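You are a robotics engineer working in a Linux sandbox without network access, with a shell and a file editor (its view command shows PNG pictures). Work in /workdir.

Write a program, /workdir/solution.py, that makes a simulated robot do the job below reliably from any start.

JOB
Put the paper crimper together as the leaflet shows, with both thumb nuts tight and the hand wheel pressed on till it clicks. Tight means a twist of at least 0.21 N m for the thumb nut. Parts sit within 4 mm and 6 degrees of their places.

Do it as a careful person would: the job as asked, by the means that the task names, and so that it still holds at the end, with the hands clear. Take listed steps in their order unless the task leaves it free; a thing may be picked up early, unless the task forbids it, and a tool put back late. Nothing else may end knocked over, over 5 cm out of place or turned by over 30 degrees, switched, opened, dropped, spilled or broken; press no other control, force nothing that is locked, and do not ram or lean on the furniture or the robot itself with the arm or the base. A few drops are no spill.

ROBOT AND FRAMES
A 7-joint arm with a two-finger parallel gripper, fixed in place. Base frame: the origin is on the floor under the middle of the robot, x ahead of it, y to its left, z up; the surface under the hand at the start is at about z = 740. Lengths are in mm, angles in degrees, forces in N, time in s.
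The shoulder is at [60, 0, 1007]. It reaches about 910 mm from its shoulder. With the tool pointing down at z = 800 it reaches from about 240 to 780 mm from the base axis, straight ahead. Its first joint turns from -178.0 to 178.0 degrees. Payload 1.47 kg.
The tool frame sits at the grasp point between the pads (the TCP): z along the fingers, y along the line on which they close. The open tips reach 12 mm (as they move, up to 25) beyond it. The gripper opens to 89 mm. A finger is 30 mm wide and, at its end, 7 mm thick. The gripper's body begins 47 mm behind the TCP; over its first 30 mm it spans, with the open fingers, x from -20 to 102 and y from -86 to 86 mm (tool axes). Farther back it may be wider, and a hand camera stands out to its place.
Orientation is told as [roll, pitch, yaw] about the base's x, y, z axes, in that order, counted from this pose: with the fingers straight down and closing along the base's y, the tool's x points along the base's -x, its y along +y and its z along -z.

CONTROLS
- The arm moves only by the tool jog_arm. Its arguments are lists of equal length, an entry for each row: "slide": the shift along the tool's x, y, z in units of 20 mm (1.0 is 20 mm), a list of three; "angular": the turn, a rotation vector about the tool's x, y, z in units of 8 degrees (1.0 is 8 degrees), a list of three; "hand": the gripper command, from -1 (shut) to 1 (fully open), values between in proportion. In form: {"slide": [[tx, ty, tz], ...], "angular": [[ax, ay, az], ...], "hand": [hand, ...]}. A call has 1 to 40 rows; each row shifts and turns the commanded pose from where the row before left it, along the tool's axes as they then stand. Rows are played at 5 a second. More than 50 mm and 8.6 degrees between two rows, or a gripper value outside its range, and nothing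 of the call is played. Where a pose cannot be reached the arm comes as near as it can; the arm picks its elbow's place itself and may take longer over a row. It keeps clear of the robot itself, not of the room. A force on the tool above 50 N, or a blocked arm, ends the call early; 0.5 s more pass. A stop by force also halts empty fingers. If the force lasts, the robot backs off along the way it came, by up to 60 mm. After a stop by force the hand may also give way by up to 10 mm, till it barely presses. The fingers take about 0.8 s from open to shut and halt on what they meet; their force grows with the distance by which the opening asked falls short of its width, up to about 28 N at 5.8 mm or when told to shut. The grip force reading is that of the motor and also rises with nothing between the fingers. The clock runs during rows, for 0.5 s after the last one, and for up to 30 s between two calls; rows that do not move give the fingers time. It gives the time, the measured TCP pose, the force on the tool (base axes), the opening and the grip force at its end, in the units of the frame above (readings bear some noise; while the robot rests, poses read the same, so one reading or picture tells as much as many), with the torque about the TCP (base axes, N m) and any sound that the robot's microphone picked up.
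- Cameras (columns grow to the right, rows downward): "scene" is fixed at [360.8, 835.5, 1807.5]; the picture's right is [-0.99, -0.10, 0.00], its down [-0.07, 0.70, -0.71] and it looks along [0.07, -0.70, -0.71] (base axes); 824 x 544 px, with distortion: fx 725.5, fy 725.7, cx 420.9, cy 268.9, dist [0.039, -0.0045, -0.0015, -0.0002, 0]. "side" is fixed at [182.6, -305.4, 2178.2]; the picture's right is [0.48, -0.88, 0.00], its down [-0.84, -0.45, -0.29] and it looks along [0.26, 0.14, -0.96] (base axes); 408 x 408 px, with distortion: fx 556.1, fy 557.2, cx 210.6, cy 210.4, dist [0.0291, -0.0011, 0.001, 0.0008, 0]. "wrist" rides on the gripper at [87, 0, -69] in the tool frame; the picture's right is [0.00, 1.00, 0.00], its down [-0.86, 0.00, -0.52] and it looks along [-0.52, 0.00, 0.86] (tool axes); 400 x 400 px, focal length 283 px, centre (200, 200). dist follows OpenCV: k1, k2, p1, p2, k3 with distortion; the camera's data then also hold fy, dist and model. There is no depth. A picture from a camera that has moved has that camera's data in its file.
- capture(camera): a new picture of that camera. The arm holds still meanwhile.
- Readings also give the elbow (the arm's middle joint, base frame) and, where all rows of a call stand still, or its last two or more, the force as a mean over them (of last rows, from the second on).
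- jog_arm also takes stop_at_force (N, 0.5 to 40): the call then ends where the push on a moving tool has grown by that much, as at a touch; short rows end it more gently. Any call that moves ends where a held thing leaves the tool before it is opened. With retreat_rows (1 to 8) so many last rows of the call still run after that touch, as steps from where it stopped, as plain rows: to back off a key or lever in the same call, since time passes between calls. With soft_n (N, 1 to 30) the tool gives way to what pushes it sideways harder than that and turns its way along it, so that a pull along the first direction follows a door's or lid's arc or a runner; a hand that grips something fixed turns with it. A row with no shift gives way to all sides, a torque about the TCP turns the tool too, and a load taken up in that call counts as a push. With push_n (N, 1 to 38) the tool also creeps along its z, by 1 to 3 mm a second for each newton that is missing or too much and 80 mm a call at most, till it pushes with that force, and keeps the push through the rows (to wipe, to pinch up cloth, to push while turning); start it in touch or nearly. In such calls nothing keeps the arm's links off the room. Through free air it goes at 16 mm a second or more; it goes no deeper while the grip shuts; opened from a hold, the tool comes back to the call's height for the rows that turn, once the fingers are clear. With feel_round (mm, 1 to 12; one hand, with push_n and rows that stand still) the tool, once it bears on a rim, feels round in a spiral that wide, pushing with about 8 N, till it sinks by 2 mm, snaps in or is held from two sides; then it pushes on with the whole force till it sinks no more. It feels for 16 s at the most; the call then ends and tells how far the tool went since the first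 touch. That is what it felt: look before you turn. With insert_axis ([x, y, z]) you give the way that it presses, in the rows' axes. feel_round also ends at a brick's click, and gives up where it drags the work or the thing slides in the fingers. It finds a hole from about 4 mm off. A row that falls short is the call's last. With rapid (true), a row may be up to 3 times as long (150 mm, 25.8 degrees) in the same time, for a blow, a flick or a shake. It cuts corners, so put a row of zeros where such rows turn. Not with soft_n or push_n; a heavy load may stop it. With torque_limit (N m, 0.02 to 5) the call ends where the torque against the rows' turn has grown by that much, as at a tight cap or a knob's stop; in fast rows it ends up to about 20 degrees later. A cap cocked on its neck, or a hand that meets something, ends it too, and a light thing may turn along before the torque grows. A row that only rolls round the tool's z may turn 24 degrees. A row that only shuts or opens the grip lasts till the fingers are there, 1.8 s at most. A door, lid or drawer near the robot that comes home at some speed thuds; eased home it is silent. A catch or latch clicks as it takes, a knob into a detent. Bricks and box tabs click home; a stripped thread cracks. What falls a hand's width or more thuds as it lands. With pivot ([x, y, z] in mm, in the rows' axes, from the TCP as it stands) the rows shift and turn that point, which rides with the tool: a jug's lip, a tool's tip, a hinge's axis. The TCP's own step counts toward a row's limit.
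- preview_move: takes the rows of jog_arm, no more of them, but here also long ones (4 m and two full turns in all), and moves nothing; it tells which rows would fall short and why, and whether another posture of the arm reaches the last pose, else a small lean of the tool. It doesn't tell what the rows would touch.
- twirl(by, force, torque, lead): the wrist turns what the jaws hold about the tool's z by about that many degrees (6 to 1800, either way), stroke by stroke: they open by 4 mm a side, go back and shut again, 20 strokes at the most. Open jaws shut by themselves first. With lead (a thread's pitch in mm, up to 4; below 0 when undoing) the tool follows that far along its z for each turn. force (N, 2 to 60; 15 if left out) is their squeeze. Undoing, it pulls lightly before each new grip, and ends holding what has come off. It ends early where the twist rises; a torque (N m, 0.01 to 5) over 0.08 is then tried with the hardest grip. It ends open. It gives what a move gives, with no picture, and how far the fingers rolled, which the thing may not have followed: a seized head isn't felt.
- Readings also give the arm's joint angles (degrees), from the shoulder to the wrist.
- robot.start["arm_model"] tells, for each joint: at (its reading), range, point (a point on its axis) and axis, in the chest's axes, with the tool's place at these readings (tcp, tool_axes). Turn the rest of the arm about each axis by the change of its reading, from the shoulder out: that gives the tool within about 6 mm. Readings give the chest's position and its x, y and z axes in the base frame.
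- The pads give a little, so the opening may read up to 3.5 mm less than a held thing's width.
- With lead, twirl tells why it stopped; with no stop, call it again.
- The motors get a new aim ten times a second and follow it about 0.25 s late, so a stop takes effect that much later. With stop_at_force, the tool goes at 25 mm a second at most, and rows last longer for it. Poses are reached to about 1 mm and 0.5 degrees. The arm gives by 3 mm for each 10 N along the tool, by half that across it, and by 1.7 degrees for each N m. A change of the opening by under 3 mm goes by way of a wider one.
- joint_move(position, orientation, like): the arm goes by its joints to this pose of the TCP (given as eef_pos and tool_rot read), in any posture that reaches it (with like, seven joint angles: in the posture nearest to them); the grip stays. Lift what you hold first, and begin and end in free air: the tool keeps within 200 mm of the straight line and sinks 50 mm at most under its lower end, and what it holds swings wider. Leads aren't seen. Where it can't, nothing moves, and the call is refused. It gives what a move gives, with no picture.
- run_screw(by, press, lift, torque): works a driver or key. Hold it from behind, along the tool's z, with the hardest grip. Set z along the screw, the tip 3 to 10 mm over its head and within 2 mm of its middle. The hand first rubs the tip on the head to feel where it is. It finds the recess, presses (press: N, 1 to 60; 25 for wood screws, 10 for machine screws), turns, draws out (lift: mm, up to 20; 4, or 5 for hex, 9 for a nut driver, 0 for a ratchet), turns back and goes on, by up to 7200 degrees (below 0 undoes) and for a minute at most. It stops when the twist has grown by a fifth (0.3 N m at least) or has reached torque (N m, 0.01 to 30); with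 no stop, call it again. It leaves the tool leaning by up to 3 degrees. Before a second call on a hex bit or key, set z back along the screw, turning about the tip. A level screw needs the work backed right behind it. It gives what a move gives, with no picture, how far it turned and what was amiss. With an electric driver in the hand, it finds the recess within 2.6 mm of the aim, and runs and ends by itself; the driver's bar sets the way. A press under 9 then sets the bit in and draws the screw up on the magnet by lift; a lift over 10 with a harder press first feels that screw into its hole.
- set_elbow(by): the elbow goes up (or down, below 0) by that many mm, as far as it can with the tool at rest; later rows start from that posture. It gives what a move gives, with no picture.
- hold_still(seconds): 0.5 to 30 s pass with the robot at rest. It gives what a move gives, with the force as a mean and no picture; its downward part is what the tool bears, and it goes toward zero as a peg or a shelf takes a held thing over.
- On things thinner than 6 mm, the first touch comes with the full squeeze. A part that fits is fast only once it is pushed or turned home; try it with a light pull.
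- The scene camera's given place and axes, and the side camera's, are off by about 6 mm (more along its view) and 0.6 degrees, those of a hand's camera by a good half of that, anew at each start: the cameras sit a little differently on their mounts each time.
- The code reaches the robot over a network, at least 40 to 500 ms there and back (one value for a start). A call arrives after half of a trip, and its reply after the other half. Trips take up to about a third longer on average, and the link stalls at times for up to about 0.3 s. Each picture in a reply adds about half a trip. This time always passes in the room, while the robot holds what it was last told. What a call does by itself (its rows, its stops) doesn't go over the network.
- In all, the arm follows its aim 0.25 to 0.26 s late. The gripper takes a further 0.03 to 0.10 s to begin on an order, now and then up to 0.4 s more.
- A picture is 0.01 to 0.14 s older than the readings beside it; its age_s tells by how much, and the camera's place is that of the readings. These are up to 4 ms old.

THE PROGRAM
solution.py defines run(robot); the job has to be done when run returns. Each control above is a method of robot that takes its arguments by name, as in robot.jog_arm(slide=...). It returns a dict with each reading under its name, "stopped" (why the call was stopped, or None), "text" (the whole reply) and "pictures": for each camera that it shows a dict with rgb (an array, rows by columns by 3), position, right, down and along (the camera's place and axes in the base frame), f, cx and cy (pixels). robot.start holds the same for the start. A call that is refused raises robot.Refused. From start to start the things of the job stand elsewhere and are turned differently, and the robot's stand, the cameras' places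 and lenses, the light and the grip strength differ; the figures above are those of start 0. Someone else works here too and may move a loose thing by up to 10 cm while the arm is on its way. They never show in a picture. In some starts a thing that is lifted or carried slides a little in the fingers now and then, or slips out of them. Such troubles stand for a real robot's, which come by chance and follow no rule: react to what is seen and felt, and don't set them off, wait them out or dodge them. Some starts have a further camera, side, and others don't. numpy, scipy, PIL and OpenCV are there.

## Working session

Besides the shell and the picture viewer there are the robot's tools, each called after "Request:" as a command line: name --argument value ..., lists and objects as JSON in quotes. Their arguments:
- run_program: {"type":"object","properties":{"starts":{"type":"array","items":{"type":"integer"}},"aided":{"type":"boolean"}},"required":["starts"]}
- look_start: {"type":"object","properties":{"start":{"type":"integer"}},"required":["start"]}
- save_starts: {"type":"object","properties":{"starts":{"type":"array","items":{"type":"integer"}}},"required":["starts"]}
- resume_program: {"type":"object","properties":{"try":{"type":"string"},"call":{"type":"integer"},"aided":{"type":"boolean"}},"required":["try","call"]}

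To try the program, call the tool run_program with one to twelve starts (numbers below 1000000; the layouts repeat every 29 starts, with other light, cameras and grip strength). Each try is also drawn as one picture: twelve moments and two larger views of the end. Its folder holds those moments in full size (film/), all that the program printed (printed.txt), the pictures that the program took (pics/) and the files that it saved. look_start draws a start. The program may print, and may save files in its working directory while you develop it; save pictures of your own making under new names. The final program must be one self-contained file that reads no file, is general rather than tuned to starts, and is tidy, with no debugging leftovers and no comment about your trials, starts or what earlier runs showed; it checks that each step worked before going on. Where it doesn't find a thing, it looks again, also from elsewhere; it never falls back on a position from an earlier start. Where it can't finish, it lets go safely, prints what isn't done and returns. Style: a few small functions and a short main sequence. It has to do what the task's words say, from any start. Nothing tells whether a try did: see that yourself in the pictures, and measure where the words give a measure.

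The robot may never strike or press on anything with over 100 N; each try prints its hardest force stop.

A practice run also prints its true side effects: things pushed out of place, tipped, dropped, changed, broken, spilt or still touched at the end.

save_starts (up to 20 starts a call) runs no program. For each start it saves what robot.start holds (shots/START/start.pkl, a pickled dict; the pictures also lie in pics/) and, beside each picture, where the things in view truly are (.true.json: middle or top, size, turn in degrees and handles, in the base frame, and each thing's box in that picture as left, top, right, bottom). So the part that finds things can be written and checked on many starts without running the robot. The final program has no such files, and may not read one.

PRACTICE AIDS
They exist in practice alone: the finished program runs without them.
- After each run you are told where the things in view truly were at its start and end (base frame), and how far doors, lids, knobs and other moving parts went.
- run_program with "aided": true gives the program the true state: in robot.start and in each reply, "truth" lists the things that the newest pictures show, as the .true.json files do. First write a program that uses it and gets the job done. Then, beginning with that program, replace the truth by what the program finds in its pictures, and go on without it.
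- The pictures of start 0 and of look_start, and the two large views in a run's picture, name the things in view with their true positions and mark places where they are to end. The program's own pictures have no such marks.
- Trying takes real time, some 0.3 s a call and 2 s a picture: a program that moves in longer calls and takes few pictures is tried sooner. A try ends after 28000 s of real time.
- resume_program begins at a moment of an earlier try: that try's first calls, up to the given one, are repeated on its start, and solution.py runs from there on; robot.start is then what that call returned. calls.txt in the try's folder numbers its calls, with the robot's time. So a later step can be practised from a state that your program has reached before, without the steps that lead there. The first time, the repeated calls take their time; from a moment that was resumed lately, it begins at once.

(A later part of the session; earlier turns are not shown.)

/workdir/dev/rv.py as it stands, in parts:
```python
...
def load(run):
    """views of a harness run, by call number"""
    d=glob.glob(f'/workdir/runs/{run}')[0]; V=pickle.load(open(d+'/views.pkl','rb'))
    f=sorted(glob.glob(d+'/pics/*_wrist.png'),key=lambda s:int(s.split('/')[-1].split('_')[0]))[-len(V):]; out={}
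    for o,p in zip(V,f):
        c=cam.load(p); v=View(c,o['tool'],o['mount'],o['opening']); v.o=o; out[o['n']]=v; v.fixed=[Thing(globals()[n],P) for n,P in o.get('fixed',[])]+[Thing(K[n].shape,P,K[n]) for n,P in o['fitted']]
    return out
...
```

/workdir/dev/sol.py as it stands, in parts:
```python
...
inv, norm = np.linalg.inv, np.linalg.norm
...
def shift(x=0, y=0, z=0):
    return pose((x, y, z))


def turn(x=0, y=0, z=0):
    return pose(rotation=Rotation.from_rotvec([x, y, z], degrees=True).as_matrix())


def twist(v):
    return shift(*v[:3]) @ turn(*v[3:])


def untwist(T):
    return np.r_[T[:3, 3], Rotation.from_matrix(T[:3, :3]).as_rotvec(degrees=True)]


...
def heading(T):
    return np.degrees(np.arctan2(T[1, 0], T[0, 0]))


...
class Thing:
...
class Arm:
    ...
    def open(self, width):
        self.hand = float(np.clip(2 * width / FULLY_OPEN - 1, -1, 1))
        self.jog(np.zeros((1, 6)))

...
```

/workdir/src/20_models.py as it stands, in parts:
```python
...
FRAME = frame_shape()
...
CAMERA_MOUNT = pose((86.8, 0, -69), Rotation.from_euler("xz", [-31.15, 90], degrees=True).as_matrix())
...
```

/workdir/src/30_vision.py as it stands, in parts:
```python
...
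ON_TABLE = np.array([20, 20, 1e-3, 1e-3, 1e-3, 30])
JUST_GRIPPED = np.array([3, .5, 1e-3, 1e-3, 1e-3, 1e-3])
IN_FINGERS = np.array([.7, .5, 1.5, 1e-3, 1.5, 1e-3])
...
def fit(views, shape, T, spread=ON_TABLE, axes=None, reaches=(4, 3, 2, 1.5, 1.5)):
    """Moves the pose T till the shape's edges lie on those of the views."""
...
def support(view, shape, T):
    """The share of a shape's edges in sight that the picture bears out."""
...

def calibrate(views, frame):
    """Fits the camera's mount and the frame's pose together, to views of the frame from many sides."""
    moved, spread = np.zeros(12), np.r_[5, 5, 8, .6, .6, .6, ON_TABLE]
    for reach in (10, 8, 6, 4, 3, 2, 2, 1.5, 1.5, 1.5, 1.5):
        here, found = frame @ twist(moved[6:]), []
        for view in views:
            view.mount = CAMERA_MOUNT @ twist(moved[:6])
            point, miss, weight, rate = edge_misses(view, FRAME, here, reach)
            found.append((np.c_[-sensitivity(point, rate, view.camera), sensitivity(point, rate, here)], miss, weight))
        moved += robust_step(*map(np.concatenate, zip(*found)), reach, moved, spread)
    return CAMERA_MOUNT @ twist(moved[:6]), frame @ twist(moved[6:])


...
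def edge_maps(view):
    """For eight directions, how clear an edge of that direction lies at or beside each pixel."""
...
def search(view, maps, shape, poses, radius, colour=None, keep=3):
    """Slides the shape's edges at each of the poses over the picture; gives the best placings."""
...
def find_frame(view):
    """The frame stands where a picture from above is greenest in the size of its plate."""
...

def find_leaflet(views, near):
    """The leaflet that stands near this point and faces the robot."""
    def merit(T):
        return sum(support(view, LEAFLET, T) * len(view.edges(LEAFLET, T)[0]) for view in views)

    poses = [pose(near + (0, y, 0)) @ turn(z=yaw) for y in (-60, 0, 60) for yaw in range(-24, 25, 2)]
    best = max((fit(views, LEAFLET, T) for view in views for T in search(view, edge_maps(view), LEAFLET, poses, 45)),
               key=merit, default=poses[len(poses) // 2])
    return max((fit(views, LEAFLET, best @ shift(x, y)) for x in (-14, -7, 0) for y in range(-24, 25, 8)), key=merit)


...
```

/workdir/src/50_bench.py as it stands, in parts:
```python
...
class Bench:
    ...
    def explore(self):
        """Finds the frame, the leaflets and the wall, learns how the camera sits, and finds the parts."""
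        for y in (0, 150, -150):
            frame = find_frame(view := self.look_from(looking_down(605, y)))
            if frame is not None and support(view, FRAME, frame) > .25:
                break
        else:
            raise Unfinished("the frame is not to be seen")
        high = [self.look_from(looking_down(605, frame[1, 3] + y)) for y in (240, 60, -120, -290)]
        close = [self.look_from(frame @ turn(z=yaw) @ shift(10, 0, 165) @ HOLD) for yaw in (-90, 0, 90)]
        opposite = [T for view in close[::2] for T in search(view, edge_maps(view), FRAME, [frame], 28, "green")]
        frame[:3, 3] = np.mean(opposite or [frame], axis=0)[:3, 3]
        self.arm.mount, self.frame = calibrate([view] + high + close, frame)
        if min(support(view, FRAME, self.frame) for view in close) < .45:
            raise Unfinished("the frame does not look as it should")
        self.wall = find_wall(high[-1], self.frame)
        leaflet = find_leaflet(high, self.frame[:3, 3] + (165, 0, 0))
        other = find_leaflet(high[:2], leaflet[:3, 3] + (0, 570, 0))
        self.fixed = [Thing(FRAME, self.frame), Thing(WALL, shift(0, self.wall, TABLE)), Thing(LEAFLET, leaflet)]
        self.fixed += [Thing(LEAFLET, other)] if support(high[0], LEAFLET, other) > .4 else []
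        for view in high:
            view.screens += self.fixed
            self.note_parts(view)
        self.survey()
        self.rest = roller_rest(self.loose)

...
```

```bash
cd /workdir; cat dev/harness.py dev/rv.py dev/st.py dev/sum.py dev/t9.py dev/t11.py dev/resume.py dev/build.py; ls runs | tail -30
```

```text
# ======== dev harness
import time as _time, pickle as _pickle, traceback as _tb
np.set_printoptions(suppress=True, precision=2, linewidth=220, legacy='1.25')
_LOG, _N, _BENCH, _VIEWS, _LAST, _TRUTH = [], [0], [], [], [0], [[]]
def log(*a):
    with open('log.txt', 'a') as f: print(*a, file=f)
def _p(T):
    e = Rotation.from_matrix(T[:3, :3]).as_euler('xyz', degrees=True); return np.r_[T[:3, 3], e].round(1)
_STATES = {}
_nm = lambda t: t.kind.name if t.kind else next(k for k in ('FRAME', 'WALL', 'LEAFLET', 'ROLLER_REST') if globals()[k] is t.shape)
def _snap():
    if _BENCH:
        b = _BENCH[0]; L = lambda T: None if T is None else T.tolist()
        nm = _nm
        _STATES[_N[0]] = dict(mount=L(b.arm.mount), frame=L(b.frame), wall=b.wall and float(b.wall), hand=b.arm.hand, aim=L(b.arm.aim), offset=L(b.arm.camera_offset),
            held=b.held and (nm(b.held), L(b.held.pose)), gripped=b.gripped and (L(b.gripped[0]), nm(b.gripped[1]), L(b.gripped[1].pose), float(b.gripped[1].score)), **{k: [(nm(t), L(t.pose)) for t in getattr(b, k)] for k in ('fixed', 'rest', 'loose', 'fitted')})
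def restore(robot):
    s = _STATE; robot.start = dict(robot.start); robot.start.setdefault('arm_model', _MODEL); robot.start['chest position'] = _CHEST
    robot.start['pictures'] = {'wrist': dict(position=[0, 0, 0], right=[1, 0, 0], down=[0, 1, 0], along=[0, 0, 1])}
    if 'eef_pos' not in robot.start: robot.start.update(robot.hold_still(seconds=.5), pictures=robot.start['pictures'])
    b = Bench(robot); K = {k.name: k for k in KINDS}; A = np.array
    mk = lambda n, T: Thing(K[n].shape, A(T), K[n]) if n in K else Thing(globals()[n], A(T))
    b.arm.mount, b.frame, b.wall, b.arm.hand, b.arm.aim, b.arm.camera_offset = A(s['mount']), A(s['frame']), s['wall'], s['hand'], A(s['aim']), A(s['offset'])
    b.held = s['held'] and mk(*s['held'])
    b.surveys = 1
    if g := s.get('gripped'): b.gripped = A(g[0]), mk(g[1], g[2]); b.gripped[1].score = g[3]
    for k in ('fixed', 'rest', 'loose', 'fitted'): setattr(b, k, [mk(*t) for t in s.get(k, [])])
    return b
class _Robot:
    def __init__(s, r): s.r = r; s.start = r.start; s.Refused = r.Refused
    def __getattr__(s, name):
        def call(**kw):
            _snap(); out = getattr(s.r, name)(**kw); _N[0] += 1
            if name == 'capture':
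                _TRUTH[0] = out.get('truth') or []
                if isinstance(_TRUTH[0], dict): _TRUTH[0] = _TRUTH[0].get('things', [])
                return out
            if name == 'jog_arm':
                d = f"{len(kw['slide'])}x{(np.sum(kw['slide'], 0) * 20).round(1)} w{(kw['hand'][-1] + 1) * 44.45:.0f} " + str({k: v for k, v in kw.items() if k not in ('slide', 'angular', 'hand')} or '')
            elif name == 'joint_move': d = f"err {(np.array(out['eef_pos']) - kw['position']).round(1)}"
            else: d = str(kw)
            known = ('time', 'eef_pos', 'tool_rot', 'force', 'wrist_torque', 'gripper_width', 'grip_force', 'joint angles', 'elbow', 'chest')
            extra = [l.split('; the commanded')[0] for l in out['text'].split('\n') if l and not l.startswith(known + ('joints allow', 'mean force'))]
            log(f"#{_N[0]} t{out['time']:.0f} {name[:5]} {d} -> {out['eef_pos']} {out['tool_rot']} F{out['force']} w{out['gripper_width']}", *extra, '' if name != 'twirl' else out['wrist_torque'])
            return out
        return call
def _wrap(owner, name, show):
    f = getattr(owner, name) if not isinstance(owner, dict) else owner[name]
    def g(*a, **k):
        t = _time.process_time(); r = f(*a, **k)
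        s = show(r, *a, **k)
        if s is not None: log(f'   @{_N[0]} {name}', s)
        return r
    if isinstance(owner, dict): owner[name] = g
    else: setattr(owner, name, g)
def _keep(v, *a, **k):
    b = _BENCH[0]; _LAST[0] = v
    _VIEWS.append(dict(n=_N[0], truth=_TRUTH[0], fixed=[(_nm(t), t.pose) for t in b.fixed], tool=v.tool, mount=v.mount, opening=v.opening, frame=b.frame, f=v.focal,
                       held=b.held and (b.held.kind.name, b.held.pose), fitted=[(t.kind.name, t.pose) for t in b.fitted], loose=[(t.kind and t.kind.name, t.pose) for t in b.loose]))
_wrap(Bench, '__init__', lambda r, b, *a: _BENCH.append(b))
_wrap(Arm, 'look', _keep)
_wrap(Bench, 'explore', lambda r, b: f'mount {untwist(inv(CAMERA_MOUNT) @ b.arm.mount)} frame {_p(b.frame)} wall {b.wall:.0f} leaflets {[_p(t.pose)[[0,1,5]] for t in b.fixed[2:]]}')
_wrap(Bench, 'note_parts', lambda r, b, *a, **k: ' '.join(f'{t.kind.name.split()[-1]}{t.middle[:2].round().astype(int)}{t.score:.2f}' for t in b.loose if t.kind) + f' MISSING {[k.name for k in b.missing()]}')
_wrap(Bench, 'recheck', lambda r, b, p: f'{r} {p.kind.name} {_p(p.pose)}')
def _truth(b):
    tr = [t for t in _TRUTH[0] if t['name'] == b.held.kind.name]; v = _LAST[0]
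    if not tr: return ''
    t = min(tr, key=lambda t: norm(t['centre'] - v.tool[:3, 3])); return f" TRUE {apply(inv(v.tool), t['centre']).round(1)} tilt {t['tilt']}"
_wrap(Bench, 'note_hold', lambda r, b: f'{r} {b.held.kind.name} {b.held.middle} s{b.gripped[1].score:.2f}' + _truth(b))
_wrap(Bench, 'check_hold', lambda r, b: f'{b.held.middle}' + (' SUNK' if b.held.pose[2, 3] > b.gripped[0][2, 3] else '') + _truth(b))
_G = globals()
_wrap(_G, 'choose_grip', lambda r, b, p, g, l: None if l == 8 else f'{p.kind.name} {_p(p.pose)} of {len(g)} -> {r and (_p(p.pose @ r.pose @ FINGERS_DOWN), round(r.width), round(b.room(p.pose @ r.pose, r.width + SPARE, p), 1))}')
_wrap(_G, 'fetch', lambda r, b, s: f'----- holds {s.kind.name}')
_wrap(_G, 'set_down', lambda r, b, s: f'----- SETDOWN {b.loose[-1].kind.name} {_p(b.loose[-1].pose)}')
_wrap(_G, 'is_fitted', lambda r, b, s: f'===== {r} {s.kind.name} {untwist(inv(b.last[1]) @ b.last[0].pose)} s{b.last[0].score:.2f}')
def _setback(self, *a): log(f'   @{_N[0]} !!!!! SETBACK', *a)
Setback.__init__ = _setback
_run = globals().get('experiment', run)
def run(robot):
    try: _run(_Robot(robot))
    except Exception as e:
        log(_tb.format_exc()); print('ERR', repr(e)[:200])
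    _snap(); _pickle.dump(_VIEWS, open('views.pkl', 'wb')); _pickle.dump((_STATES, robot.start.get('arm_model'), robot.start.get('chest position')), open('states.pkl', 'wb'))
import pickle,glob,sys
from sol import *
import cam
np.set_printoptions(suppress=True,precision=2,linewidth=200,legacy='1.25')
K={k.name:k for k in KINDS}
@cache
def load(run):
    """views of a harness run, by call number"""
    d=glob.glob(f'/workdir/runs/{run}')[0]; V=pickle.load(open(d+'/views.pkl','rb'))
    f=sorted(glob.glob(d+'/pics/*_wrist.png'),key=lambda s:int(s.split('/')[-1].split('_')[0]))[-len(V):]; out={}
    for o,p in zip(V,f):
        c=cam.load(p); v=View(c,o['tool'],o['mount'],o['opening']); v.o=o; out[o['n']]=v; v.fixed=[Thing(globals()[n],P) for n,P in o.get('fixed',[])]+[Thing(K[n].shape,P,K[n]) for n,P in o['fitted']]
    return out
def things(v):
    o=v.o; T=[Thing(K[n].shape,P,K[n]) for n,P in o['fitted']+o['loose'] if n]
    if o['held']: T.append(Thing(K[o['held'][0]].shape,v.tool@o['held'][1],K[o['held'][0]]))
    return T
def draw(v,T=(),scale=2,crop=None):
    im=cv2.resize(v.rgb,None,fx=scale,fy=scale,interpolation=cv2.INTER_CUBIC)
    for t in T:
        try: _,uv,_,_=v.edges(t.shape,t.pose)
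        except ValueError: continue
        for p in uv: cv2.circle(im,tuple(np.round(((p+.5)*scale-.5)).astype(int)),0 if scale<3 else 1,(255,0,255),-1)
    if crop: im=im[int(crop[1]*scale):int(crop[3]*scale),int(crop[0]*scale):int(crop[2]*scale)]
    return im
if __name__=='__main__':
    V=load(sys.argv[1]); ns=[int(a) for a in sys.argv[2].split(',')]; scale=float(sys.argv[3]) if len(sys.argv)>3 else 1
    crop=[int(a) for a in sys.argv[4].split(',')] if len(sys.argv)>4 and sys.argv[4]!='-' else None
    ims=[]
    for n in ns:
        n=min(V,key=lambda k:abs(k-n))
        im=draw(V[n],things(V[n]) if len(sys.argv)>5 else (),scale,crop).copy(); cv2.putText(im,str(n),(3,14),0,.5,(255,0,255),1); ims.append(im)
    cam.sheet(ims,'/workdir/v/a.png',max(1,min(len(ims),1700//ims[0].shape[1])),1,False)
from rv import *
class R: pass
def bench_at(run,n):
    S,model,chest=pickle.load(open(f'/workdir/runs/{run}/states.pkl','rb')); s=S[min(S,key=lambda k:abs(k-n))]
    r=R(); r.start=pickle.load(open('/workdir/shots/0/start.pkl','rb')); r.start['arm_model']=model; r.start['chest position']=chest; b=Bench(r); A=np.array
    mk=lambda n,T: Thing(K[n].shape,A(T),K[n]) if n in K else Thing(globals()[n],A(T))
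    b.arm.mount,b.frame,b.wall,b.arm.hand,b.arm.aim=A(s['mount']),A(s['frame']),s['wall'],s['hand'],A(s['aim']); b.held=s['held'] and mk(*s['held']); b.surveys=1
    for k in ('fixed','rest','loose','fitted'): setattr(b,k,[mk(*t) for t in s[k]])
    return b
def why(b,p,grips):
    for g in grips:
        T=p.pose@g.pose; m=b.movers(T,g.width+SPARE)[0]; worst=min((t for t in b.things if t is not p),key=lambda t:gap(m,t))
        print('  ',round(heading(T)),round(b.room(T,g.width+SPARE,p),1),worst.kind.name if worst.kind else b.things.index(worst),round(gap(m,worst),1),b.arm.posture(T) is not None)
"""sum.py RUN: short digest of each try's log"""
import sys,glob,re
for d in sorted(glob.glob(f'/workdir/runs/{sys.argv[1]}_start*'),key=lambda s:int(s.split('start')[-1])):
    n=int(d.split('start')[-1])
    try: L=open(d+'/log.txt').read().split('\n')
    except FileNotFoundError: print(n,'no log'); continue
    t=[l.split()[1] for l in L if l.startswith('#')]
    print(f'{n}(L{n%29}) {t[-1]} fitted {sum("===== True" in l for l in L)} setdowns {sum("SETDOWN" in l for l in L)}',open(d+'/printed.txt').read().strip()[:110])
    for l in L:
        if 'SETBACK' in l or 'Error' in l: print('     ',l.strip().replace('!!!!! SETBACK','')[:130])
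        elif 'SUNK' in l: print('     ',l.strip()[:100])
        elif 'feel_round' in l: print('     ',l.split()[0],'feel')
        elif 'heard' in l and 'snap' not in l: print('     ',l.split()[0],l[l.index('heard'):][:60])
from st import *
import collections,time
# all close looks before a grip, against the truth
S=collections.defaultdict(list)
for d in sorted(glob.glob('../runs/014_*')):
    run=d.split('/')[-1]; V=load(run); L=open(d+'/log.txt').read(); cnt=collections.Counter()
    for n,v in V.items():
        if f'@{n} recheck' not in L: continue
        name=L.split(f'@{n} recheck ')[1].split(' [')[0].split(' ',1)[1]; kind=K[name]; cnt[name]+=1
        if cnt[name]>(3 if kind in (DRIVE,WHEEL) else 2): continue
        v.screens+=v.fixed; b=bench_at(run,n); b.look=lambda:v
        p=min((t for t in things(v)[len(v.o['fitted']):] if t.kind is kind),key=lambda t:norm(t.middle-v.tool[:3,3]))
        t0=time.time(); ok=b.recheck(p); S['t'].append(time.time()-t0)
        tr=min((t for t in v.o['truth'] if t['name']==kind.name),key=lambda t:norm(t['centre']-p.middle),default=None)
        e=norm(tr['centre']-p.middle) if tr else -1
        S[name].append(likeness(v,kind,p.pose))
        if kind is DRIVE: S['stub'].append(support(v,SHAFT_END,p.pose)); S['nostub'].append(support(v,SHAFT_END,p.pose@turn(z=180)))
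        if not ok or e>2: print(run,n,name,ok,round(e,1),p.middle)
    load.cache_clear()
for k,v in S.items(): print(k,np.sort(v)[[0,1,2,len(v)//2,-2,-1]])
V=list(load('014_start118').values()); F=find_frame(V[0])
op=[T for view in V[-3::2] for T in search(view, edge_maps(view), FRAME, [F], 28, "green")]; F[:3,3]=np.mean(op,0)[:3,3]; print([T[:2,3] for T in op])
m,F=calibrate(V,F); print(untwist(inv(CAMERA_MOUNT)@m),F[:3,3],heading(F),[round(support(v,FRAME,F),2) for v in V])
b=bench_at('014_start121',343); p,g,e=next_grip(b,STEPS[-2]); print(p.kind.name,g.cost,e,b.room(p.pose@g.pose,g.width+SPARE,p))
from rv import *
data={NUT:[],WHEEL:[],BLOCK:[]}
for s in (116,119,122,123,124,125):
    V=load(f'014_start{s}'); ns=list(V)
    for a,n in zip(ns,ns[1:]):
        v=V[n]
        if v.o['held'] and not V[a].o['held'] and K[v.o['held'][0]] in data:
            k=K[v.o['held'][0]]; data[k].append((V[a],v,v.tool@v.o['held'][1]))
    load.cache_clear()
def score(k,shape):
    out=[]
    for a,v,T in data[k][:12]:
        Ta=fit([a],shape,T); Tv=fit([v],shape,Ta,np.array([3,.5,1e-3,1e-3,1e-3,2]),v.tool)
        out.append([support(a,shape,Ta),support(v,shape,Tv),(inv(v.tool)@Tv-inv(v.tool)@Ta)[0,3]])
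    return np.mean(out,0)

for R,z0,h,rb in [(13.8,3,15,8),(13.8,4,15,8),(13.8,5,15,8),(13.8,6,15,8),(13.8,5,15,6),(13.8,5,15,10),(13.8,4.5,15.3,8),(13.8,5,15.5,8)]:
    print('nut',R,z0,h,rb,score(NUT,Shape([prism(polygon(R, 12), z0, h, 2),prism(polygon(rb, 12), 0, z0, 2)], 2, [((0, 0, h), 3.4, UP)])))
ims=[]
V=load('014_start116')
for n,v in V.items():
    for t in things(v):
        if t.kind is NUT and not v.o['held']:
            e=v.camera[:3,3]-t.middle
            if e[2]/norm(e)<.72 and norm(e)<330 and v.shows(t.corners).all():
                u=v.pixels([t.middle])[0].astype(int)
                if u.min()>25 and u.max()<375: ims.append((e[2]/norm(e),draw(v,[],6,[u[0]-25,u[1]-25,u[0]+25,u[1]+25])))
ims.sort(key=lambda a:a[0]); print([round(a[0],2) for a in ims])
cam.sheet([a[1] for a in ims[:5]],'../v/a.png',5,1,False)
"""resume.py RUN CALL EXPERIMENT: builds solution.py = sol + experiment + harness + state"""
import sys,pickle,subprocess
run,n,exp=sys.argv[1],int(sys.argv[2]),sys.argv[3]
subprocess.run(['python','/workdir/dev/build.py',exp,'harness'])
S,model,chest=pickle.load(open(f'/workdir/runs/{run}/states.pkl','rb'))
open('/workdir/solution.py','a').write(f'\n_STATE={S[n]!r}\n_MODEL={model!r}\n_CHEST={chest!r}\n_N[0]={n}\n')
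import glob,sys
s=''.join(open(f).read() for f in sorted(glob.glob('/workdir/src/*.py'))).rstrip('\n')+'\n'
open('/workdir/dev/sol.py','w').write(s)
for extra in sys.argv[1:]: s+='\n\n'+open(f'/workdir/dev/{extra}.py').read()
open('/workdir/solution.py','w').write(s)
007_start0
007_start1
007_start2
007_start21
007_start22
007_start3
007_start4
007_start5
007_start6
007_start7
007_start8
007_start9
008_start3
009_start3
010_start3
011_start3
012_start3
013_start3
014_start116
014_start117
014_start118
014_start119
014_start120
014_start121
014_start122
014_start123
014_start124
014_start125
014_start137
014_start138
```

View /workdir/start0/pics/000_scene.png

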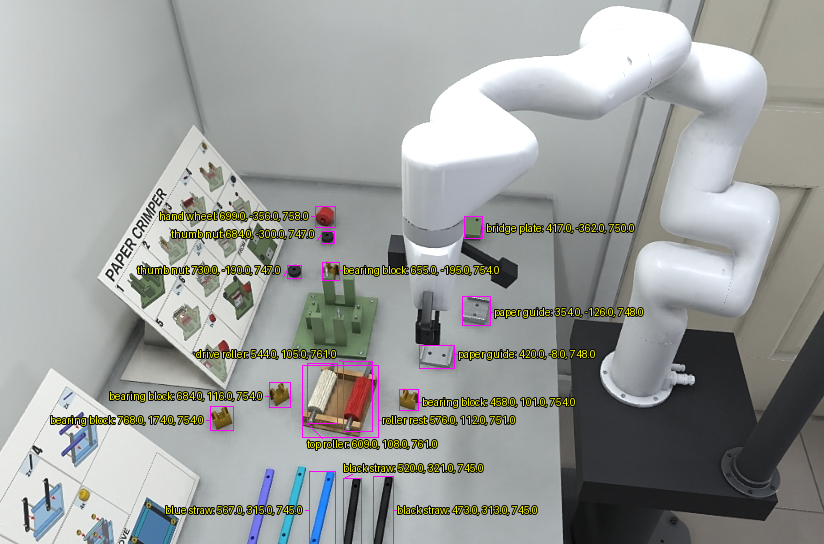

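```bash
cd /workdir; grep -h "explore" runs/014_*/log.txt | cut -c1-130; cat > dev/t12.py <<'EOF'
from st import *
import time
V=list(load('014_start118').values()); F=find_frame(V[0]); print(F[:3,3],heading(F),len(V))
FREE=np.array([20,20,8,1,1,5.])
for v in V:
    v.mount=CAMERA_MOUNT
    Ts=search(v,edge_maps(v),FRAME,[F@shift(z=z)@turn(z=a) for z in (-8,0,8) for a in (0,)],30,'green')
    Ts=[fit([v],FRAME,T,FREE,reaches=(4,3,2,2,1.5,1.5)) for T in Ts]
    print([(T[:3,3].round(1),round(heading(T),1),round(support(v,FRAME,T),2)) for T in Ts])
EOF
cd dev; python t12.py
```

```text
   @16 explore mount [-0.81  2.63  0.79  0.39  0.61  0.07] frame [618.1 -59.9 740.    0.    0.    0. ] wall -493 leaflets [array([
   @16 explore mount [-2.3   1.14 -3.41 -0.24 -0.18 -0.1 ] frame [617.9 -60.2 740.    0.   -0.    0. ] wall -497 leaflets [array([
   @16 explore mount [ 0.51 -0.97  0.45  0.12 -0.06  0.02] frame [ 617.9 -159.5  740.     0.    -0.     0.1] wall -592 leaflets [a
   @16 explore mount [-0.94 -2.21 -1.97  0.03  0.47  0.06] frame [617.8 -59.3 740.    0.   -0.    0. ] wall -490 leaflets [array([
   @16 explore mount [ 1.03 -0.57  3.22  0.1  -0.21 -0.04] frame [ 618.  -110.3  740.    -0.     0.     0. ] wall -543 leaflets [a
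   @16 explore mount [ 0.5   0.41  6.85 -0.11  0.39 -0.35] frame [ 617.7 -159.6  740.     0.    -0.     0. ] wall -596 leaflets [a
   @16 explore mount [ 4.    1.58 -4.68 -0.06  0.21 -0.11] frame [ 617.9 -159.8  740.     0.    -0.     0. ] wall -597 leaflets [a
   @16 explore mount [ 2.92  0.13  0.72 -0.1   0.28 -0.3 ] frame [ 617.5 -160.   740.    -0.    -0.     0. ] wall -593 leaflets [a
   @16 explore mount [-1.69  0.54 -4.31  0.03  0.16 -0.22] frame [617.9 -60.2 740.    0.   -0.    0. ] wall -493 leaflets [array([
   @16 explore mount [ 3.06 -5.07  3.28 -0.21 -0.07  0.16] frame [ 617.6 -159.9  740.    -0.    -0.     0. ] wall -600 leaflets [a
   @18 explore mount [ 5.64 -2.05  2.96 -0.25  0.12 -0.07] frame [ 667.6 -110.1  740.    -0.    -0.    -0. ] wall -545 leaflets [a
[619.51 -50.73 740.  ] -0.2638585884632003 8
[(array([619.8, -51.3, 737.6]), -0.3, 0.65), (array([619.6, -50.9, 738.7]), -0.3, 0.66), (array([619.6, -50.7, 739.4]), -0.3, 0.66)]
[(array([619.5, -51.5, 737. ]), -0.2, 0.71), (array([619.5, -51.4, 737.1]), -0.2, 0.71), (array([619.5, -51.3, 737.2]), -0.2, 0.71)]
[(array([619.4, -51.4, 738.1]), 0.0, 0.65), (array([619.3, -51.3, 738.4]), 0.0, 0.66), (array([619.3, -51.2, 738.7]), -0.0, 0.66)]
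[(array([621. , -50.1, 733.6]), -0.2, 0.75), (array([621. , -50.1, 733.7]), -0.2, 0.75), (array([621. , -50.2, 733.9]), -0.2, 0.75)]
[(array([620.8, -51.1, 737.2]), -0.1, 0.8), (array([620.9, -50.8, 736.5]), -0.1, 0.8), (array([620.9, -50.6, 736.1]), -0.1, 0.8)]
[(array([625.2, -60. , 736.2]), -0.3, 0.67), (array([625.3, -59.7, 735.8]), -0.2, 0.66), (array([624.5, -59.1, 740.4]), -0.6, 0.43)]
[(array([618. , -52.5, 735.9]), -0.2, 0.69), (array([618. , -52.5, 735.9]), -0.2, 0.69), (array([617.4, -52.5, 746. ]), -0.2, 0.35)]
[(array([610.5, -59.6, 736.3]), -0.2, 0.74), (array([610.5, -59.6, 736.3]), -0.2, 0.75), (array([610.6, -59.9, 746.7]), -0.2, 0.35)]
```

```bash
cd /workdir; python - <<'EOF'
import re
p='src/30_vision.py'; s=open(p).read()
old=s[s.index('def calibrate(views, frame):'):s.index('    for reach in (10, 8, 6, 4, 3')]
new='''def calibrate(views, frame, guess):
    """Fits the camera's mount and the frame's pose together, to views of the frame from many sides."""
    moved, spread = np.r_[guess[:3], 0, 0, 0, guess[3:], 0, 0, 0, 0], np.r_[5, 5, 8, .6, .6, .6, ON_TABLE]
'''
s=s.replace(old,new).replace('for reach in (10, 8, 6, 4, 3, 2, 2, 1.5, 1.5, 1.5, 1.5):','for reach in (6, 5, 4, 3, 2, 2, 1.5, 1.5, 1.5, 1.5):')
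s=s.replace('''def find_leaflet(''','''def rough_errors(views, frame):
    """The camera's shift on its mount and the frame's on the table that explain where the frame seems to be."""
    rows, errors = [], []
    for view in views:
        poses = search(view, edge_maps(view), FRAME, [frame @ shift(z=z) for z in (-12, -6, 0, 6, 12)], 45, "green")
        seen = max((fit([view], FRAME, T, ANY_WAY) for T in poses), key=lambda T: support(view, FRAME, T), default=frame)
        rows += [*np.c_[-(inv(frame) @ view.camera)[:3, :3], np.eye(3, 2)]]
        errors += [*(inv(frame) @ seen)[:3, 3]]
    return np.linalg.lstsq(rows, errors, rcond=None)[0]


def find_leaflet(''')
s=s.replace("JUST_GRIPPED =","ANY_WAY = np.array([20, 20, 8, 1, 1, 5])\nJUST_GRIPPED =")
open(p,'w').write(s)
p='src/50_bench.py'; s=open(p).read()
old=s[s.index('        opposite = [T for view'):s.index('        if min(support(view, FRAME, self.frame)')]
s=s.replace(old,'        self.arm.mount, self.frame = calibrate([view] + high + close, frame, rough_errors(close, frame))\n')
open(p,'w').write(s)
EOF
python dev/build.py harness; cat > dev/t12.py <<'EOF'
from st import *
import time
rng=np.random.default_rng(int(sys.argv[1]))
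def cal(V):
    for v in V: v.mount=CAMERA_MOUNT
    F=find_frame(V[0]); g=rough_errors(V[-3:],F); m,F=calibrate(V,F,g)
    return m,F,g,min(support(v,FRAME,F) for v in V[-3:])
for d in sorted(glob.glob('../runs/014_*'))[int(sys.argv[1])::2]:
    run=d.split('/')[-1]; V=list(load(run).values())[:8]; t=time.time()
    m,F,g,s=cal(V); print(run,untwist(inv(CAMERA_MOUNT)@m),g[:3],F[:2,3],round(s,2),round(time.time()-t,1))
    tools=[v.tool for v in V]
    for k in range(3):
        E=rng.normal(size=6)*[6,6,8,.6,.6,.6]
        for v,T in zip(V,tools): v.tool=T@m@inv(CAMERA_MOUNT@twist(E)); v.screens=[Thing(v.screens[0].shape,T)]
        m2,F2,g,s=cal(V); print('      ',E.round(1),'err',untwist(inv(CAMERA_MOUNT@twist(E))@m2).round(1),(F2-F)[:2,3].round(1),round(s,2))
    load.cache_clear()
EOF
cd dev; (python t12.py 0 > ../v/o0.txt &  python t12.py 1 > ../v/o1.txt; wait); cat ../v/o0.txt ../v/o1.txt
```

```text
014_start116 [-0.81  2.63  0.79  0.39  0.61  0.07] [1.9  1.05 0.43] [618.09 -59.94] 0.8 3.2
       [ 0.8 -0.8  5.1  0.1 -0.3  0.2] err [-0.  0. -0.  0.  0.  0.] [-0. -0.] 0.8
       [ 7.8  5.7 -5.6 -0.8 -0.4  0. ] err [-0.  0.  0.  0.  0.  0.] [-0. -0.] 0.8
       [-14.   -1.3 -10.   -0.4  -0.3  -0.2] err [-0.  0.  0.  0.  0.  0.] [ 0. -0.] 0.8
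014_start118 [ 6.54  1.57 -3.16 -0.09  0.21 -0.15] [ 7.3   2.14 -3.22] [617.85 -59.8 ] 0.66 3.1
       [ 2.5  6.3 -1.   0.8 -0.4  0.2] err [-0. -0.  0. -0.  0. -0.] [-0. -0.] 0.66
       [ 5.4  0.6 -5.9 -0.6 -0.3  0.1] err [-0.  0.  0.  0.  0.  0.] [ 0. -0.] 0.66
       [-6.1 -1.3 -1.3  0.3  0.1  0.2] err [ 0. -0.  0. -0. -0. -0.] [0. 0.] 0.66
014_start120 [-0.94 -2.2  -1.97  0.03  0.47  0.06] [ 1.12 -2.23 -2.06] [617.82 -59.27] 0.75 3.1
       [-3.9 -0.8  6.3  0.9 -0.8  0.9] err [-0. -0. -0. -0.  0. -0.] [-0. -0.] 0.75
       [ 8.1  4.7  2.1 -0.2  0.9  1.2] err [-0. -0.  0. -0.  0. -0.] [-0. -0.] 0.75
       [10.8  7.9  2.9 -0.7 -0.   0.4] err [-0. -0.  0.  0.  0. -0.] [ 0. -0.] 0.75
014_start122 [ 0.5   0.41  6.85 -0.11  0.39 -0.35] [1.94 1.02 6.94] [ 617.72 -159.56] 0.75 3.9
       [-7.7  2.4  3.4  0.4 -0.7 -0.4] err [-0. -0.  0. -0.  0.  0.] [-0. -0.] 0.76
       [-2.6 -7.  13.9 -0.3  0.2 -0.2] err [ 0.  0. -0.  0. -0. -0.] [0. 0.] 0.75
       [ 9.5  7.9  5.1 -1.3  0.   0.4] err [-0.  0.  0.  0.  0. -0.] [0. 0.] 0.76
014_start124 [ 2.92  0.13  0.72 -0.1   0.28 -0.3 ] [3.92 0.54 0.98] [ 617.48 -159.96] 0.75 4.4
       [ 6.  -3.7 14.6 -0.8 -0.4  0.6] err [-0.  0. -0.  0.  0. -0.] [ 0. -0.] 0.75
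       [ 0.3 12.   1.5 -0.4 -0.2 -0.7] err [-0. -0.  0. -0.  0.  0.] [-0.  0.] 0.75
       [-7.7  3.8  4.6  0.8 -0.5  1. ] err [ 0. -0. -0. -0.  0. -0.] [-0. -0.] 0.75
014_start137 [ 3.06 -5.07  3.28 -0.21 -0.07  0.16] [ 2.78 -4.09  3.44] [ 617.57 -159.94] 0.71 4.8
       [-1.7  9.4 -3.5 -0.4  0.1  0.6] err [ 0. -0.  0. -0. -0. -0.] [-0.  0.] 0.71
       [  1.   -3.5 -10.7  -0.8   0.3   0.6] err [ 0.  0.  0.  0. -0. -0.] [-0.  0.] 0.71
       [-1.  -6.4  7.  -0.8 -0.4  0.4] err [ 0.  0. -0.  0. -0.  0.] [0. 0.] 0.71
014_start117 [-2.3   1.14 -3.41 -0.24 -0.18 -0.1 ] [-3.12  2.27 -3.32] [617.93 -60.18] 0.76 3.9
       [ 2.1  4.9  2.6 -0.8  0.5  0.3] err [ 0.  0. -0.  0. -0. -0.] [ 0. -0.] 0.76
       [-3.2  3.5  2.9  0.2  0.   0.3] err [ 0. -0. -0. -0. -0. -0.] [-0.  0.] 0.76
       [-4.4 -1.  -3.9  0.4  0.  -0.2] err [ 0. -0.  0. -0. -0.  0.] [-0.  0.] 0.76
014_start119 [ 0.51 -0.97  0.45  0.12 -0.06  0.02] [ 0.24 -1.4   0.23] [ 617.95 -159.55] 0.78 3.3
       [-4.7 -1.5  0.1 -0.2  0.8  0.6] err [ 0.  0. -0.  0. -0. -0.] [ 0. -0.] 0.78
       [-16.3 -11.3  -1.4  -0.3   0.1   0.1] err [ 0.  0. -0.  0. -0. -0.] [ 0. -0.] 0.78
       [12.7 -6.7 -3.   1.2  0.4  0.4] err [-0. -0.  0. -0.  0. -0.] [-0. -0.] 0.78
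014_start121 [ 1.03 -0.57  3.22  0.1  -0.21 -0.03] [ 0.14 -0.93  3.18] [ 617.97 -110.33] 0.78 4.6
       [-3.1 -9.9  1.3  0.1 -0.7 -0.4] err [-0.  0.  0.  0.  0.  0.] [-0. -0.] 0.77
       [-0.4 -5.7 -0.8  0.1  0.  -0.3] err [ 0.  0.  0.  0. -0.  0.] [-0.  0.] 0.77
       [ 3.6  5.3  2.6 -0.5  0.4 -0.3] err [ 0.  0. -0.  0. -0.  0.] [0. 0.] 0.78
014_start123 [ 4.    1.58 -4.68 -0.06  0.21 -0.11] [ 4.86  1.93 -4.61] [ 617.93 -159.78] 0.72 5.4
       [ 5.3 -6.4  7.3 -0.  -0.7 -0.2] err [-0.  0. -0.  0.  0.  0.] [-0. -0.] 0.72
       [ 0.3  1.6 -7.9 -0.7  0.1 -0.3] err [0. 0. 0. 0. 0. 0.] [ 0. -0.] 0.72
       [  1.4   4.6 -13.2   0.2   0.7  -0.2] err [ 0. -0.  0. -0. -0. -0.] [-0.  0.] 0.72
014_start125 [-1.69  0.54 -4.31  0.03  0.16 -0.22] [-1.05  0.54 -4.45] [617.89 -60.18] 0.79 4.5
       [-4.9  4.5  2.   0.5 -0.2 -0.9] err [-0. -0. -0. -0.  0.  0.] [-0. -0.] 0.79
       [-0.7 -2.7  6.2  0.1 -1.  -0.7] err [-0.  0. -0.  0.  0.  0.] [-0. -0.] 0.79
       [ 5.3  4.1 -5.1 -0.   0.3  0.3] err [-0. -0. -0. -0.  0. -0.] [-0.  0.] 0.79
014_start138 [ 5.64 -2.05  2.96 -0.25  0.12 -0.07] [ 6.09 -0.87  3.31] [ 667.61 -110.1 ] 0.73 4.7
       [ 5.3  1.5 -0.8 -0.2  0.6 -1.4] err [ 0. -0.  0. -0. -0.  0.] [-0.  0.] 0.73
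       [ -0.8   0.2 -11.4   0.2  -0.4   0.5] err [-0. -0.  0. -0.  0. -0.] [-0. -0.] 0.73
       [-0.8  4.   9.8  0.2 -0.5 -0.9] err [ 0. -0. -0. -0. -0.  0.] [-0.  0.] 0.73
```

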